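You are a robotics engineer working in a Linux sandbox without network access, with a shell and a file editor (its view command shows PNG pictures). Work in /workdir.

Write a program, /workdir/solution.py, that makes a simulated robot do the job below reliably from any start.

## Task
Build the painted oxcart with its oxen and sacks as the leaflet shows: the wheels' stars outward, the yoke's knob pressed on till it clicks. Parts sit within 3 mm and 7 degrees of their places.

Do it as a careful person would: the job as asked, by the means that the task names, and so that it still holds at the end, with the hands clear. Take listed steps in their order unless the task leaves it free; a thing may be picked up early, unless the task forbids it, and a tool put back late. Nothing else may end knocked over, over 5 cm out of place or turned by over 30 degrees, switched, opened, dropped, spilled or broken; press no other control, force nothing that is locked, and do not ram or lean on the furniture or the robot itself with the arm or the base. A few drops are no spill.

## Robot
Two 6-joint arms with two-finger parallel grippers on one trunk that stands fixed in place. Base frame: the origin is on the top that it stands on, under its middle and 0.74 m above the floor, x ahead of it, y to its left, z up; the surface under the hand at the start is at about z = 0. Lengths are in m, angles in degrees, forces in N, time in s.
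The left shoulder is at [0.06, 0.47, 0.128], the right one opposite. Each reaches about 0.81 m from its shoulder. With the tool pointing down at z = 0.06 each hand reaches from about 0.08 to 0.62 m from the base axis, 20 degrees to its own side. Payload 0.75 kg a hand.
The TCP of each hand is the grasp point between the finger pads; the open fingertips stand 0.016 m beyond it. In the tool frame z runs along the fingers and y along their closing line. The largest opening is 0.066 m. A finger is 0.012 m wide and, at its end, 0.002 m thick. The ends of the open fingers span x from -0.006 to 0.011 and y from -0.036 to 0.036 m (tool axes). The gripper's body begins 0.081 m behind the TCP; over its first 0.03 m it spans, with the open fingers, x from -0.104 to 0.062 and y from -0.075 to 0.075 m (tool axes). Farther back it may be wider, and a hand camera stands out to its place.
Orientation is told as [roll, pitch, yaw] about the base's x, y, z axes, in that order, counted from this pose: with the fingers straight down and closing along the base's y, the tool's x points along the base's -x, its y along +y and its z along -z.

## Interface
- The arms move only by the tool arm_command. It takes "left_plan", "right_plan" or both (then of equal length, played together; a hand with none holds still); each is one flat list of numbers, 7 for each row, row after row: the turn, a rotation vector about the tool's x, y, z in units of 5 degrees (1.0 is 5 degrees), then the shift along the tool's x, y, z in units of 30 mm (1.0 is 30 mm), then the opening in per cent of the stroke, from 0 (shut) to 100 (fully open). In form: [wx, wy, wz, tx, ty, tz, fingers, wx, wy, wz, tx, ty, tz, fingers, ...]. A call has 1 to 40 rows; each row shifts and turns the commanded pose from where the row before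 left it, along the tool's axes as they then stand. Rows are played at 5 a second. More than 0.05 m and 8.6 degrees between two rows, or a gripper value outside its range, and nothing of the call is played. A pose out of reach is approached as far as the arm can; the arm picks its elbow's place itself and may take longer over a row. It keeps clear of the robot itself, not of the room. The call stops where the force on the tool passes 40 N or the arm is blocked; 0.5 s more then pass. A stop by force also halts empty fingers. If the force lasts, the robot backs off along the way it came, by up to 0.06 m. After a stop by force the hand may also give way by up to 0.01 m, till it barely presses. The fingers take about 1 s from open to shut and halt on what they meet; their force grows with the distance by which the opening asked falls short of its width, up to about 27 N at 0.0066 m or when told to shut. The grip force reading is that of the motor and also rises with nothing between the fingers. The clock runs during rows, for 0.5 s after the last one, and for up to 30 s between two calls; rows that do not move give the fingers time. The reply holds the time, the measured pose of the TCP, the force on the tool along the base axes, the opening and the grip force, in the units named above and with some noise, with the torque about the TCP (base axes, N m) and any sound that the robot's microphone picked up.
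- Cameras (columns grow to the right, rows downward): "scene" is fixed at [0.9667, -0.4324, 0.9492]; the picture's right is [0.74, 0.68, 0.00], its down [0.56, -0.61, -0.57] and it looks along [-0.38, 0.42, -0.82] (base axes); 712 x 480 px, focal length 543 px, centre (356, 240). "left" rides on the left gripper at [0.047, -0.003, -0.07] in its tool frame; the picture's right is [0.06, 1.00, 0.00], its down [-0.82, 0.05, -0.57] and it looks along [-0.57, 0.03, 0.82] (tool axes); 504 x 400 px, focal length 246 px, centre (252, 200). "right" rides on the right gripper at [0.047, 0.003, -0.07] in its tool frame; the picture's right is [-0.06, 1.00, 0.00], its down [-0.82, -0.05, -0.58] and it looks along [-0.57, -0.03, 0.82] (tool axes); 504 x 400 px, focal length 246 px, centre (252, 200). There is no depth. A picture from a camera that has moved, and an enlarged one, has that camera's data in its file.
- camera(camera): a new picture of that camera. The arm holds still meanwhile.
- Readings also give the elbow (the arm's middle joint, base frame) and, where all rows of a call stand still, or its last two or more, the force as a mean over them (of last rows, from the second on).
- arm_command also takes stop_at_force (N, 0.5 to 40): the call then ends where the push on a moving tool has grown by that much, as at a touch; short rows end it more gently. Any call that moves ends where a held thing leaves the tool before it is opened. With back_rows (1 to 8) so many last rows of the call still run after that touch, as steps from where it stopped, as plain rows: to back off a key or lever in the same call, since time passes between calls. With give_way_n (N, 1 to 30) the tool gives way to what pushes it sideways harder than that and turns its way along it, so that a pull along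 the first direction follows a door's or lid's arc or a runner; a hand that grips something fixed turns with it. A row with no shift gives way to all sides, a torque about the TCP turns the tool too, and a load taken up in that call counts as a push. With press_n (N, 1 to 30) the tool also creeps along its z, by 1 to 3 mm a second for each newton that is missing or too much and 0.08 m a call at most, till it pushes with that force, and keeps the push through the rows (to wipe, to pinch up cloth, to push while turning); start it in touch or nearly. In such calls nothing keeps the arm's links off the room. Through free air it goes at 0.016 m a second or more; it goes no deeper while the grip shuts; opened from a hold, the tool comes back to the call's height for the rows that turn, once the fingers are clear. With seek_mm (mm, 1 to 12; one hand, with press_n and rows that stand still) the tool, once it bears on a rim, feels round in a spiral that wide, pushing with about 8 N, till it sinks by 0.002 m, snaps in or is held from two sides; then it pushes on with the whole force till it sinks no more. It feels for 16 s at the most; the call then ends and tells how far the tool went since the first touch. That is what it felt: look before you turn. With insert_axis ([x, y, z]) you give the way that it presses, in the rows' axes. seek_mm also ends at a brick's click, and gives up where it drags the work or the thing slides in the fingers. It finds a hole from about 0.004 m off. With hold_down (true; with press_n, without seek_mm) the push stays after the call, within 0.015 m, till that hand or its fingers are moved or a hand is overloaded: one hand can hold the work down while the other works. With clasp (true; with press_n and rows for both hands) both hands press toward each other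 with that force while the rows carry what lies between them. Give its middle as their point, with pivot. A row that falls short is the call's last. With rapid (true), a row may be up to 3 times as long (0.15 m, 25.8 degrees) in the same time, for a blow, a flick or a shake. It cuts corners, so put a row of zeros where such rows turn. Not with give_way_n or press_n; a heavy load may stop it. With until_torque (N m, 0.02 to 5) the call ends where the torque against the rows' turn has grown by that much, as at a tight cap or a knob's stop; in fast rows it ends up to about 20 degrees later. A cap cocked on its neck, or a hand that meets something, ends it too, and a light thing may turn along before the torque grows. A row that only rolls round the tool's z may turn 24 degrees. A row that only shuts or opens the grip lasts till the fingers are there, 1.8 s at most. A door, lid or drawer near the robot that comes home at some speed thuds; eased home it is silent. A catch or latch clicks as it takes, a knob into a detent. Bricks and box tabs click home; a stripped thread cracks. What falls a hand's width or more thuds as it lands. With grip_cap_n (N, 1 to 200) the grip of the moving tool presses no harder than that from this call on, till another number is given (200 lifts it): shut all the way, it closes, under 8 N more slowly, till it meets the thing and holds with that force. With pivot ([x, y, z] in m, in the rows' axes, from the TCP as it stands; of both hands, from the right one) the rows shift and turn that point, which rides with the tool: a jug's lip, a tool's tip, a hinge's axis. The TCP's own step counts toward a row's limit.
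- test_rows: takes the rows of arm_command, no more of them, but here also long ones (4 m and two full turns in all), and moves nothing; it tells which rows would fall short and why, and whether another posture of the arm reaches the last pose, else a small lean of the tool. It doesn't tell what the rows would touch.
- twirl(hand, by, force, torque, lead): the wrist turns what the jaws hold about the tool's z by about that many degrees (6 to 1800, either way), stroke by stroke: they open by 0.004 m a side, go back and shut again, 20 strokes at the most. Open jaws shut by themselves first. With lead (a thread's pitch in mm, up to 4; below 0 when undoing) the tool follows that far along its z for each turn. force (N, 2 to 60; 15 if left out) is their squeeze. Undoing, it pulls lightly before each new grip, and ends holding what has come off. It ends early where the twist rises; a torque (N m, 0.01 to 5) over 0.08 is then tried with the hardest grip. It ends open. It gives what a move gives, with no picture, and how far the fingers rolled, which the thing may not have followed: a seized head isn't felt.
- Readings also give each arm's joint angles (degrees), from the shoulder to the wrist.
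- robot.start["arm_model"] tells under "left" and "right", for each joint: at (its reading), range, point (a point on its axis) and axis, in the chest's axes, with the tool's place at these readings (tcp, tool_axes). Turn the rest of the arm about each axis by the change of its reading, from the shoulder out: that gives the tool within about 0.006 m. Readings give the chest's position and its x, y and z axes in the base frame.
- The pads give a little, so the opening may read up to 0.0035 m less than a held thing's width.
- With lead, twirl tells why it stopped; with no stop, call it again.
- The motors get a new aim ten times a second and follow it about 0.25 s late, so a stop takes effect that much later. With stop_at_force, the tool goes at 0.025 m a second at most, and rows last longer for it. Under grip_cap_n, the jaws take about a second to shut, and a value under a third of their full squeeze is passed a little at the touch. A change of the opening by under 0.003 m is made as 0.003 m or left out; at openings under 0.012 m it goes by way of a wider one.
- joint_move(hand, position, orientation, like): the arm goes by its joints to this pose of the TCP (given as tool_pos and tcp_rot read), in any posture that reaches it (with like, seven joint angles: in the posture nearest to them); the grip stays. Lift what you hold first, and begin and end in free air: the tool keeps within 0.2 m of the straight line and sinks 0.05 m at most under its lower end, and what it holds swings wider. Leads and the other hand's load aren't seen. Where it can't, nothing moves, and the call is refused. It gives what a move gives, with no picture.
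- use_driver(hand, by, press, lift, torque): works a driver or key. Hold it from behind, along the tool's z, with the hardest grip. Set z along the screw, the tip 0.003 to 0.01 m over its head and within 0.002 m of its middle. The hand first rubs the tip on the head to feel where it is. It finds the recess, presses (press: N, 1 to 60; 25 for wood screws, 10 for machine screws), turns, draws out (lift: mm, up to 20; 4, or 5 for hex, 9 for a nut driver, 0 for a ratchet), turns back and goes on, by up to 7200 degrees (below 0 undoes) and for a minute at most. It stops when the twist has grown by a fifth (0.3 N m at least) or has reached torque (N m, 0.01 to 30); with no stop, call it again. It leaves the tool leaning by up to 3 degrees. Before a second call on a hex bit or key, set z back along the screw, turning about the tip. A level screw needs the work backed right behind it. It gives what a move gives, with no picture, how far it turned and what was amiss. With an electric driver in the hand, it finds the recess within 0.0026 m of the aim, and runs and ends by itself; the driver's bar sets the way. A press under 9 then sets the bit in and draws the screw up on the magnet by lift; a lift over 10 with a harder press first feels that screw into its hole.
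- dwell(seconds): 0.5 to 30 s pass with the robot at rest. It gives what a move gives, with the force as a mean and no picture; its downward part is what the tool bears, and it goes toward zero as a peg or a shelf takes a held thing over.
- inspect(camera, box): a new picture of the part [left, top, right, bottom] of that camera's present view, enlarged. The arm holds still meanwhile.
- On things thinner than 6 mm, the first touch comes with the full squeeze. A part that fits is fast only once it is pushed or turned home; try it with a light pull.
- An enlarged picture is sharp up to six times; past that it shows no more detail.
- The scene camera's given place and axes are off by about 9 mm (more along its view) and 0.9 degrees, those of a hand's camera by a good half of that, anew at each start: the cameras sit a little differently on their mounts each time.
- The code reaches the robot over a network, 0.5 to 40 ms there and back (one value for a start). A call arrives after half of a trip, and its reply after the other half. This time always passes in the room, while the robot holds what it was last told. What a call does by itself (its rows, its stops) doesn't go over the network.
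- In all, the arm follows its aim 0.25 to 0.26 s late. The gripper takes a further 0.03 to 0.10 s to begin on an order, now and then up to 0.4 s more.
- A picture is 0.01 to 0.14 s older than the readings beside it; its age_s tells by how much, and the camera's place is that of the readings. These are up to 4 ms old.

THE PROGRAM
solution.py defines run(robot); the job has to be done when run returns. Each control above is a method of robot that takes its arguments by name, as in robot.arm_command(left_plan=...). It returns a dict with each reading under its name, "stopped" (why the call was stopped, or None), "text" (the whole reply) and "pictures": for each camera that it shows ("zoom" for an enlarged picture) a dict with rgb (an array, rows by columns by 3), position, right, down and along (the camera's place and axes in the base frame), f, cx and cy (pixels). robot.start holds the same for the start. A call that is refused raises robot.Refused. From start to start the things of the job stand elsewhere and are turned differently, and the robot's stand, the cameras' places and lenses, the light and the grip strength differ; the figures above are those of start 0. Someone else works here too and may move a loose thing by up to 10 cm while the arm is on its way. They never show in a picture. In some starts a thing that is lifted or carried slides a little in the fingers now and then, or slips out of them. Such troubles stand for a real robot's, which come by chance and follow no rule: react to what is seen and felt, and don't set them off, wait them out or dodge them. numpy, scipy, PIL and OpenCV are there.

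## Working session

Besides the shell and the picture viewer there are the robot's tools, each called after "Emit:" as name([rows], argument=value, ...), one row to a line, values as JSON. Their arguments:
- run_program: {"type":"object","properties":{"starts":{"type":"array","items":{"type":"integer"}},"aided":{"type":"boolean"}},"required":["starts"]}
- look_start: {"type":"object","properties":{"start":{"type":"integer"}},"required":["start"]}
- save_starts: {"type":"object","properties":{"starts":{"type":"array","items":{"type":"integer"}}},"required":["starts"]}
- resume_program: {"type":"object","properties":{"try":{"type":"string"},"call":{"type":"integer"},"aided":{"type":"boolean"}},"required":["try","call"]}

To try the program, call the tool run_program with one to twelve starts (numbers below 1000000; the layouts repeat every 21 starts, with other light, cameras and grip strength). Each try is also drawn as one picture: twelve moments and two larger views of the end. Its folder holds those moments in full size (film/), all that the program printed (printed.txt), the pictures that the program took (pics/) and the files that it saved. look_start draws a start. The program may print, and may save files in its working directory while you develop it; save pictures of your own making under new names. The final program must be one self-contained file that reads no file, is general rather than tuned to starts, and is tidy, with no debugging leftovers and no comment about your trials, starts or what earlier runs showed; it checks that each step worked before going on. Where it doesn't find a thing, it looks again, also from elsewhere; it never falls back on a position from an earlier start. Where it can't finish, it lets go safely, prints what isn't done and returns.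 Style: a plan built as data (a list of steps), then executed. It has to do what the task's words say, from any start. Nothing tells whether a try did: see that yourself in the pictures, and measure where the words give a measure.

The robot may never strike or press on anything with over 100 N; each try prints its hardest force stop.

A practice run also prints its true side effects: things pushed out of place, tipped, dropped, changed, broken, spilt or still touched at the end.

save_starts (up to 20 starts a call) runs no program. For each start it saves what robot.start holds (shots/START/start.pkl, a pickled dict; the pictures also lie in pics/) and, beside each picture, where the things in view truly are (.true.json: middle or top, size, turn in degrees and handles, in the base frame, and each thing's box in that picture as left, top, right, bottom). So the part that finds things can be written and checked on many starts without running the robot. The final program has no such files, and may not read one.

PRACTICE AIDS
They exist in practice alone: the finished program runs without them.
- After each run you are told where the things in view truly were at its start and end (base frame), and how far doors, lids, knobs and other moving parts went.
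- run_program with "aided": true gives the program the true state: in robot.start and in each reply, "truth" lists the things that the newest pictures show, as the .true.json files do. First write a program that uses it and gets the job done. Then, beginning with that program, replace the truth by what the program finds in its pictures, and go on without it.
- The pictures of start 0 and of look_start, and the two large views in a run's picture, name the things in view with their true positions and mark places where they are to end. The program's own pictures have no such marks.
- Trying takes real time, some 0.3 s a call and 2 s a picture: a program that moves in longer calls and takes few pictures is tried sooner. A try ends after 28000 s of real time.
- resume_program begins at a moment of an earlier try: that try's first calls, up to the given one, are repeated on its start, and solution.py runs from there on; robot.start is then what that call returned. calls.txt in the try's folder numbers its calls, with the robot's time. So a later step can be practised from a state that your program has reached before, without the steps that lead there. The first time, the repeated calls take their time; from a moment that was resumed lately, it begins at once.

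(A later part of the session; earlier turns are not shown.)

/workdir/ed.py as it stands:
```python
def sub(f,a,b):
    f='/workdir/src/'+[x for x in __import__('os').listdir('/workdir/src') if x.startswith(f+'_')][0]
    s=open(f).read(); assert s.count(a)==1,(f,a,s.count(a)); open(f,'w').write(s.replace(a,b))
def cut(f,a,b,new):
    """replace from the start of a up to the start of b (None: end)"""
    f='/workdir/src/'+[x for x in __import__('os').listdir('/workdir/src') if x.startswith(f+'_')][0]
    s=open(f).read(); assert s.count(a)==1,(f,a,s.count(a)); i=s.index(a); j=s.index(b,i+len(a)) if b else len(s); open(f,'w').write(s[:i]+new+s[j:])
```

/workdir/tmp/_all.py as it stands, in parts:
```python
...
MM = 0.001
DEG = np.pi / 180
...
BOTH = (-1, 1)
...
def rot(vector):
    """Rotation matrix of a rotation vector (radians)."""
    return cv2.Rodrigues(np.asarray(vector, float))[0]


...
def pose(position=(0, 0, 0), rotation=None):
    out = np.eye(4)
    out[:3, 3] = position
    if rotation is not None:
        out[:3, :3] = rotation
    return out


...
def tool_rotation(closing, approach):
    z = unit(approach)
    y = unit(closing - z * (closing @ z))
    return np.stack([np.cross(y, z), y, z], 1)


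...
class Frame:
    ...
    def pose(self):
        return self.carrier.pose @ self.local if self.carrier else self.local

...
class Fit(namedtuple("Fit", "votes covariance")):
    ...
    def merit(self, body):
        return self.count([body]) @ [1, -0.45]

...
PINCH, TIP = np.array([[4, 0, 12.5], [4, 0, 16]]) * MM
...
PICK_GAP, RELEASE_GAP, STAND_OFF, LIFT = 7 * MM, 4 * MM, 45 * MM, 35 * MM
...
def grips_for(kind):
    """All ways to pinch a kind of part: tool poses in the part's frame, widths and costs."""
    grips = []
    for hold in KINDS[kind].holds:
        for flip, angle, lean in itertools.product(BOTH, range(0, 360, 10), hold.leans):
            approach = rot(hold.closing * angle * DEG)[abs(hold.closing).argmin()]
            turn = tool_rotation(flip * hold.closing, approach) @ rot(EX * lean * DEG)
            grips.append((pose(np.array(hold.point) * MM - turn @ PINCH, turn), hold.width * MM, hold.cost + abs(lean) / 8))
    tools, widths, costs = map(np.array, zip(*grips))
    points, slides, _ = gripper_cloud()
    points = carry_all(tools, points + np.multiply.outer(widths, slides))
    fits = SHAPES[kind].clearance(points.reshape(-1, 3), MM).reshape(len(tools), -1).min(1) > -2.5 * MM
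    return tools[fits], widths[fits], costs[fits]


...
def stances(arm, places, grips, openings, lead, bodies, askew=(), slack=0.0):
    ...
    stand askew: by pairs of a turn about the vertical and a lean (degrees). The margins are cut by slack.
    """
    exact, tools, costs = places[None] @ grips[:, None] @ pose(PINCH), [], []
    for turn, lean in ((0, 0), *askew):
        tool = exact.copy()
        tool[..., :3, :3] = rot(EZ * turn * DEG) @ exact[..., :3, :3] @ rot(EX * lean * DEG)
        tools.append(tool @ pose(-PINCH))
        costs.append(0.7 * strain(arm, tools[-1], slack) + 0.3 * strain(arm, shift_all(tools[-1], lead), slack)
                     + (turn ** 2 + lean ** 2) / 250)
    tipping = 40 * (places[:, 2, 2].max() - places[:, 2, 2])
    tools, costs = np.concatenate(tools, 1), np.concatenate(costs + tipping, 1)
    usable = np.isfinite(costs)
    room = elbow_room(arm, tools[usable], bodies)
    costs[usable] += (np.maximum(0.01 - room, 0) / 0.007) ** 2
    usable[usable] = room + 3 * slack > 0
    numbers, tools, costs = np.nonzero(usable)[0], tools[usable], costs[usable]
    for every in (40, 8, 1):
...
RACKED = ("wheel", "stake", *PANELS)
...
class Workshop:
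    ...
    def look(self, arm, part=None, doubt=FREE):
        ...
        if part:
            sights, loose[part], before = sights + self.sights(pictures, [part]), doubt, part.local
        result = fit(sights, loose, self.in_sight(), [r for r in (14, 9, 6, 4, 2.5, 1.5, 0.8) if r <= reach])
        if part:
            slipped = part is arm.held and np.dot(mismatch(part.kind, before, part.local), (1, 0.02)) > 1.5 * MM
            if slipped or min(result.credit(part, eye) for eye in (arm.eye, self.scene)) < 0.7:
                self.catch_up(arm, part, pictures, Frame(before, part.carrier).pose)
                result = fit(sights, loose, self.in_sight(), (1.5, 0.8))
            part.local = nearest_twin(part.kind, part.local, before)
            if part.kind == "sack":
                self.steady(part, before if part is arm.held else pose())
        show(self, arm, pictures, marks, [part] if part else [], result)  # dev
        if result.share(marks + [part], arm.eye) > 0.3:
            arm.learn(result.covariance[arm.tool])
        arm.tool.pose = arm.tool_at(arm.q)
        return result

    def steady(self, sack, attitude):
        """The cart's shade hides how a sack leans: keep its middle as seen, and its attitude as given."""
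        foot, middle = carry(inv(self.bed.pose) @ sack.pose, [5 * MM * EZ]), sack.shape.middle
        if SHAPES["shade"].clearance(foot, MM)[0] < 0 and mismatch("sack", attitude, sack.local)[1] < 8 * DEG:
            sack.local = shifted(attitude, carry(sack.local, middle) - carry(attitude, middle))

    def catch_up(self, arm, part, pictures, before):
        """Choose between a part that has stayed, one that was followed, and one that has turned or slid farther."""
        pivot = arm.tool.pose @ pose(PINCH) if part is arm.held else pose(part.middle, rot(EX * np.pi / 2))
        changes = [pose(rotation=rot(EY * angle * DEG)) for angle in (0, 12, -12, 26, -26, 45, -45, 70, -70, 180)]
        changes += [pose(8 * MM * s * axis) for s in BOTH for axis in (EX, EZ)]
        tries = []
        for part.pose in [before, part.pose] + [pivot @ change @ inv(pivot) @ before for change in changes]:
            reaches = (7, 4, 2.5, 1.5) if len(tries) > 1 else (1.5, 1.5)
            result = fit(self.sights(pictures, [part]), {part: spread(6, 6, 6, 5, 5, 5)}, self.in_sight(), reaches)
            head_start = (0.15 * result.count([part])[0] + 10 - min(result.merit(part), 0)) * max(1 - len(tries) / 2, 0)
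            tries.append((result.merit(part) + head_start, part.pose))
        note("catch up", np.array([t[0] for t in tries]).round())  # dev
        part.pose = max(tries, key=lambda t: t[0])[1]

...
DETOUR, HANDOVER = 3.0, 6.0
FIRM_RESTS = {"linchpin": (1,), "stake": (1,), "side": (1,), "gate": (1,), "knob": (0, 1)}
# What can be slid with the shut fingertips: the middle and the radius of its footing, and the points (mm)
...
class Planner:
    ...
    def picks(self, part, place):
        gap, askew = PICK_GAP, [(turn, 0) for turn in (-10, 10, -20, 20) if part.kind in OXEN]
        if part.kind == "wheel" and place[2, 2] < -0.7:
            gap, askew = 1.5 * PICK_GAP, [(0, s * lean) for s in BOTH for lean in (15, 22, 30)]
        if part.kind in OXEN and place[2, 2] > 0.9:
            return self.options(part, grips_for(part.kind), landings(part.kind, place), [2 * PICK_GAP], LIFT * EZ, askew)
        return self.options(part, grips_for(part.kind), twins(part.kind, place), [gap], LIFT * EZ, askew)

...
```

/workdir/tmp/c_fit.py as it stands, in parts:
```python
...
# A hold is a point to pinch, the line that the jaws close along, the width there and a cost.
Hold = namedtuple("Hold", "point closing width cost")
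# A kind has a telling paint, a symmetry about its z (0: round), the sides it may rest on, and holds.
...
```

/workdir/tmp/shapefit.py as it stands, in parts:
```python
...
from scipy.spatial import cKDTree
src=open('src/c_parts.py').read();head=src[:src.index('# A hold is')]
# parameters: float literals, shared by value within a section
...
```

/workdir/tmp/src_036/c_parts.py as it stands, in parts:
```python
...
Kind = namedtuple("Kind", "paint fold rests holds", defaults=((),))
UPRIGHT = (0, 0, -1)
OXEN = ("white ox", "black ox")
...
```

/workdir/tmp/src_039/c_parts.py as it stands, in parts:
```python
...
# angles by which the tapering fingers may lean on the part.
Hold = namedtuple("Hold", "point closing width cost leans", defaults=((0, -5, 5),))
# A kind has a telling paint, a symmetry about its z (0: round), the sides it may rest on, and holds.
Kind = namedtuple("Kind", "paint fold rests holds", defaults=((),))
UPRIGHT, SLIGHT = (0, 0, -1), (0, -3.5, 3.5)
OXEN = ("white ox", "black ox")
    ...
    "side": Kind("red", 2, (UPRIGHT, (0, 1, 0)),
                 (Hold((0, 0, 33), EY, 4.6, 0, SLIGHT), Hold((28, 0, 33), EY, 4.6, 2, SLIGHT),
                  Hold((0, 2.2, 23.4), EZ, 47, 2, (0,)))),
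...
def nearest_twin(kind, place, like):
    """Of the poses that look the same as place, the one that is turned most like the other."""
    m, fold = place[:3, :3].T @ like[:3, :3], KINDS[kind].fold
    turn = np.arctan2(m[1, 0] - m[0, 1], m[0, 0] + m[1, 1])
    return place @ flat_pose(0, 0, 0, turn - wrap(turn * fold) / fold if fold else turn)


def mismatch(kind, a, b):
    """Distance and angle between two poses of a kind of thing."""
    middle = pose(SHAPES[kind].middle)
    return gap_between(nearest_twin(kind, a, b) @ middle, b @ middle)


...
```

```bash
cd /workdir && cat > tmp/ed7.py <<'E'
from ed import *
sub('h','''            part.local = nearest_twin(part.kind, part.local, before)
            if part.kind == "sack":
                self.steady(part, before if part is arm.held else pose())
''','''            if part.kind == "sack":
                self.steady(part, before if part is arm.held else pose())
            part.local = nearest_twin(part.kind, part.local, before)
''')
sub('h','''            tries.append((result.merit(part) + head_start, part.pose))''','''            turned = min(mismatch(part.kind, before, part.pose)[1] / DEG, 40)
            tries.append((result.merit(part) + head_start - 0.6 * turned, part.pose))''')
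sub('c','Hold = namedtuple("Hold", "point closing width cost leans", defaults=((0, -5, 5),))','Hold = namedtuple("Hold", "point closing width cost")')
sub('c','UPRIGHT, SLIGHT = (0, 0, -1), (0, -3.5, 3.5)','UPRIGHT = (0, 0, -1)')
s=open('src/c_parts.py').read();s=s.replace(', (0,))',')').replace(', SLIGHT)',')');open('src/c_parts.py','w').write(s)
cut('g','        for flip, angle, lean in itertools','\n    tools, widths, costs = map','''        for flip, angle in itertools.product(BOTH, range(0, 360, 5)):
            turn = tool_rotation(flip * hold.closing, rot(hold.closing * angle * DEG)[abs(hold.closing).argmin()])
            grips.append((pose(np.array(hold.point) * MM - turn @ PINCH, turn), hold.width * MM, hold.cost))''')
sub('g','range(0, 360, 5)):\n            turn = tool_r','range(0, 360, 5 if kind == "yoke" else 10)):\n            turn = tool_r')
sub('g','+ (turn ** 2 + lean ** 2) / 250)','+ (turn ** 2 + lean ** 2) / 250 + 0.7 * (lean != 0))')
sub('i','''        gap, askew = PICK_GAP, [(turn, 0) for turn in (-10, 10, -20, 20) if part.kind in OXEN]
''','''        gap, askew = PICK_GAP, ASKEW.get(part.kind, ())
''')
sub('i','FIRM_RESTS = ','''ASKEW = {**dict.fromkeys(OXEN, [(turn, 0) for turn in (-10, 10, -20, 20)]), **dict.fromkeys(RACKED, [(0, -3.5), (0, 3.5)]),
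         "yoke": [(0, -5), (0, 5)]}
FIRM_RESTS = ''')
E
PYTHONPATH=. python3 tmp/ed7.py; sed -n '/^OX_HOLDS/,/^def nearest/p' src/c_parts.py; (sh tmp/all.sh tmp/t3.py > tmp/t3all.txt 2>&1 &); for a in "43 1500 1560" "51 1590 1700" "57 1610 1640" "66 1560 1600" "49 1375 1395" "53 490 520"; do echo == $a; ./G 39 $a "STEP|TROUBLE|look|spot|confirm|grasp|lost" | sed 's/dtool \[[^]]*\]//;s/ z \[.*//' | cut -c1-90; done
```

```text
OX_HOLDS = (Hold((7, 0, 58), EY, 27, 0.5), Hold((-15, 0, 56), EY, 27, 0), Hold((-36, 0, 54), EY, 27, 1),
            Hold((-15, 7, 50), EZ, 41, 1), Hold((-15, -7, 50), EZ, 41, 1))
KINDS = {
    "bed": Kind("red", 1, (UPRIGHT,)), "leaflet": Kind("page", 1, (UPRIGHT,)),
    **{name: Kind("felt", 1, (UPRIGHT,)) for name in SHAPES if name.endswith("tray")},
    "wheel": Kind("black", 0, (UPRIGHT, (0.22, 0, 0.98), (1, 0, 0)),
                  (Hold((34, 0, 0), EZ, 8, 0), Hold((0, 0, 10), EX, 21, 4))),
    "linchpin": Kind("yellow", 0, (UPRIGHT, (1, 0, -0.12)),
                     (Hold((0, 0, 21.5), EX, 12, 0), Hold((0, 2, 21.5), EX, 12, 2))),
    "stake": Kind("green", 4, (UPRIGHT, (1, 0, 0)),
                  (Hold((0, 0, 25), EX, 16, 0), Hold((0, 0, 39), EX, 16, 0.3), Hold((0, 0, 6), EX, 16, 2))),
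    "side": Kind("red", 2, (UPRIGHT, (0, 1, 0)),
                 (Hold((0, 0, 33), EY, 4.6, 0), Hold((28, 0, 33), EY, 4.6, 2),
                  Hold((0, 2.2, 23.4), EZ, 47, 2))),
    "gate": Kind("blue", 2, (UPRIGHT, (0, 1, 0)),
                 (Hold((0, 0, 42), EY, 4.6, 0), Hold((0, 0, 52), EY, 4.6, 0.7),
                  Hold((20, 0, 46), EY, 4.6, 2), Hold((24, 0, 12), EY, 4.6, 2),
                  Hold((0, 2.2, 30.2), EZ, 60, 2))),
    "sack": Kind("tan", 0, (UPRIGHT, (1, 0, 0)), (Hold((0, 0, 59), EX, 22, 0), Hold((0, 0, 28), EX, 47, 0))),
    "white ox": Kind("white", 1, OX_RESTS, OX_HOLDS), "black ox": Kind("black", 1, OX_RESTS, OX_HOLDS),
    "yoke": Kind("blue", 2, (UPRIGHT, (0, 1, 0), (0, 0, 1)),
                 (*(Hold((0, 0, 7.5), rot(EZ * turn * DEG) @ EY, 19, abs(turn) / 40) for turn in (0, -20, 20)),
                  Hold((22, 0, 8), EY, 13, 2), Hold((40, 0, 11), EY, 13, 3), Hold((40, 0, 11), EZ, 12, 3))),
    "knob": Kind("crimson", 0, (UPRIGHT, (1, 0, 0), (0, 0, 1)),
                 (Hold((0, 0, 8.5), EX, 15.3, 0), Hold((0, 2.5, 8.5), EX, 15.3, 2.5)))}


def nearest_twin(kind, place, like):
== 43 1500 1560
[1502 1546] look149 right  share 0.81 0.8 white ox 0.78/0.90
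[1502 1546] STEP PUT white ox R 1.67
[1506 1552] look150 right  share 0.7 0.86 white ox 0.84/0.62
[1513 1562] look151 right  share 0.78 0.85 white ox 0.84/0.76
[1528 1574] look152 right  share 0.84 0.83 white ox 0.86/0.74
[1536 1582] look153 right  share 0.84 0.85 white ox 0.87/0.77
[1544 1582] STEP GET black ox L 1.06
[1549 1601] look154 left  share 0.97 0.79 black ox 0.23/0.18
[1549 1601] ! lost black ox
[1549 1601] TROUBLE the black ox isn't where it should be
[1560 1608] spot black ox scene 0.42
== 51 1590 1700
[1592 1594] look152 right  share 0.73 0.85 white ox 0.86/0.60
[1605 1609] look153 right  share 0.79 0.83 white ox 0.87/0.75
[1613 1616] look154 right  share 0.79 0.82 white ox 0.83/0.68
[1621 1616] TROUBLE no black ox is to be seen
[1628 1633] spot black ox scene 0.75
[1631 1640] look155 left  share 0.89 0.66
[1633 1640] confirmed black ox [101.6 0.69 95.05 0.7 ]
[1641 1640] STEP GET black ox HAND L 26.26
[1645 1656] look156 left  share 0.89 0.82 black ox 0.58/0.74
[1650 1662] look157 left  share 0.19 0.81 black ox 0.23/0.78
[1657 1673] grasp miss [ 0.17 -0.36 -1.24] width 41.1 41.0
[1664 1678] look158 left  share 0.9 0.82 black ox 0.18/0.77
[1664 1678] STEP PUT black ox HAND L 20.67
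[1670 1696] look159 right  share 0.83 0.88 black ox 0.65/0.78
[1675 1701] look160 right  share 0.78 0.88 black ox 0.78/0.78
[1678 1707] grasp miss [0.45 0.36 0.69] width 33.2 27.0
[1686 1719] look161 right  share 0.81 0.88 black ox 0.44/0.75
[1686 1719] STEP PUT black ox HAND R 15.65
[1693 1747] look162 left  share 0.67 0.88 black ox 0.31/0.12
[1693 1747] ! lost black ox
[1693 1747] TROUBLE the black ox isn't where it should be
== 57 1610 1640
[1620 1623] look155 left  share 0.72 0.84 black ox 0.67/0.84
[1628 1631] look156 left  share 0.7 0.82 black ox 0.09/0.31
[1628 1631] ! lost black ox
[1628 1631] TROUBLE the black ox isn't where it should be
[1635 1640] look157 left  share 0.86 0.85
[1637 1640] confirmed black ox [-21.9 0.35 -26.95 0.34 75.1 0.66]
== 66 1560 1600
[1563 1601] look158 left  share 0.66 0.76 black ox 0.69/0.83
[1571 1610] look159 left  share 0.81 0.73 black ox 0.82/0.85
[1579 1610] STEP GET yoke R 4.66
[1584 1629] look160 right  share 0.64 0.91 yoke 0.03/0.01
[1584 1629] ! lost yoke
[1584 1629] TROUBLE the yoke isn't where it should be
[1591 1638] spot yoke scene 0.93
[1594 1645] look161 right  share 0.89 0.9
[1596 1645] confirmed yoke [104.25 0.85 98.2 0.95]
== 49 1375 1395
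[1375 1325] STEP GET white ox R 5.07
[1379 1343] look132 right  share 0.92 0.96 white ox 0.75/0.89
[1384 1346] look133 right  share 0.94 0.96 white ox 0.85/0.86
[1391 1354] grasp miss [-4.54 -2.75 8.08] width 0.0 27.0
[1392 1356] TROUBLE the jaws didn't get hold of the white ox
== 53 490 520
[493 510] grasp miss [-0.27 0.02 0.01] width 7.2 8.0
[504 515] TROUBLE the right arm was stopped: stopped in row 1 (right hand): the held thing
[504 515] ! lost wheel
[517 523] spot wheel scene 0.5
[520 531] look40 right  share 0.88 0.78
```

```bash
cd /workdir; cat tmp/t3all.txt | cut -c1-260 | head -80; ls tmp/o1.txt tmp/o2.txt; pgrep -fa python | head
```

```text
tmp/o1.txt
tmp/o2.txt
```

```bash
cd /workdir; wc src/*; cat build.py
```

```text
   173    834   5671 src/a_geom.py
   171    960   7546 src/b_shape.py
   185   1641  11501 src/c_parts.py
   180   1240   9743 src/d_see.py
   158   1016   8441 src/e_find.py
   173   1071   8920 src/f_arm.py
   192   1508  10443 src/g_plan.py
   352   2206  19510 src/h_shop.py
   306   2403  19873 src/i_move.py
   298   1898  15309 src/j_work.py
   252   1287  12245 src/k_run.py
    66    259   4166 src/x_dev.py
  2506  16323 133368 total
import sys,glob,re
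def build(main=None,final=False):
    s=''.join(open(f).read() for f in sorted(glob.glob('/workdir/src/[a-w]_*.py')))
    if final: return ''.join(l for l in s.splitlines(True) if not l.rstrip().endswith('# dev'))
    return s+open('/workdir/src/x_dev.py').read()+(open(main).read() if main else '')
if __name__=='__main__':
    a=sys.argv[1:]
    s=build(final=True) if a==['final'] else build(*a)
    compile(s,'solution.py','exec');open('/workdir/solution.py','w').write(s);print(len(s.splitlines()),'lines')
```

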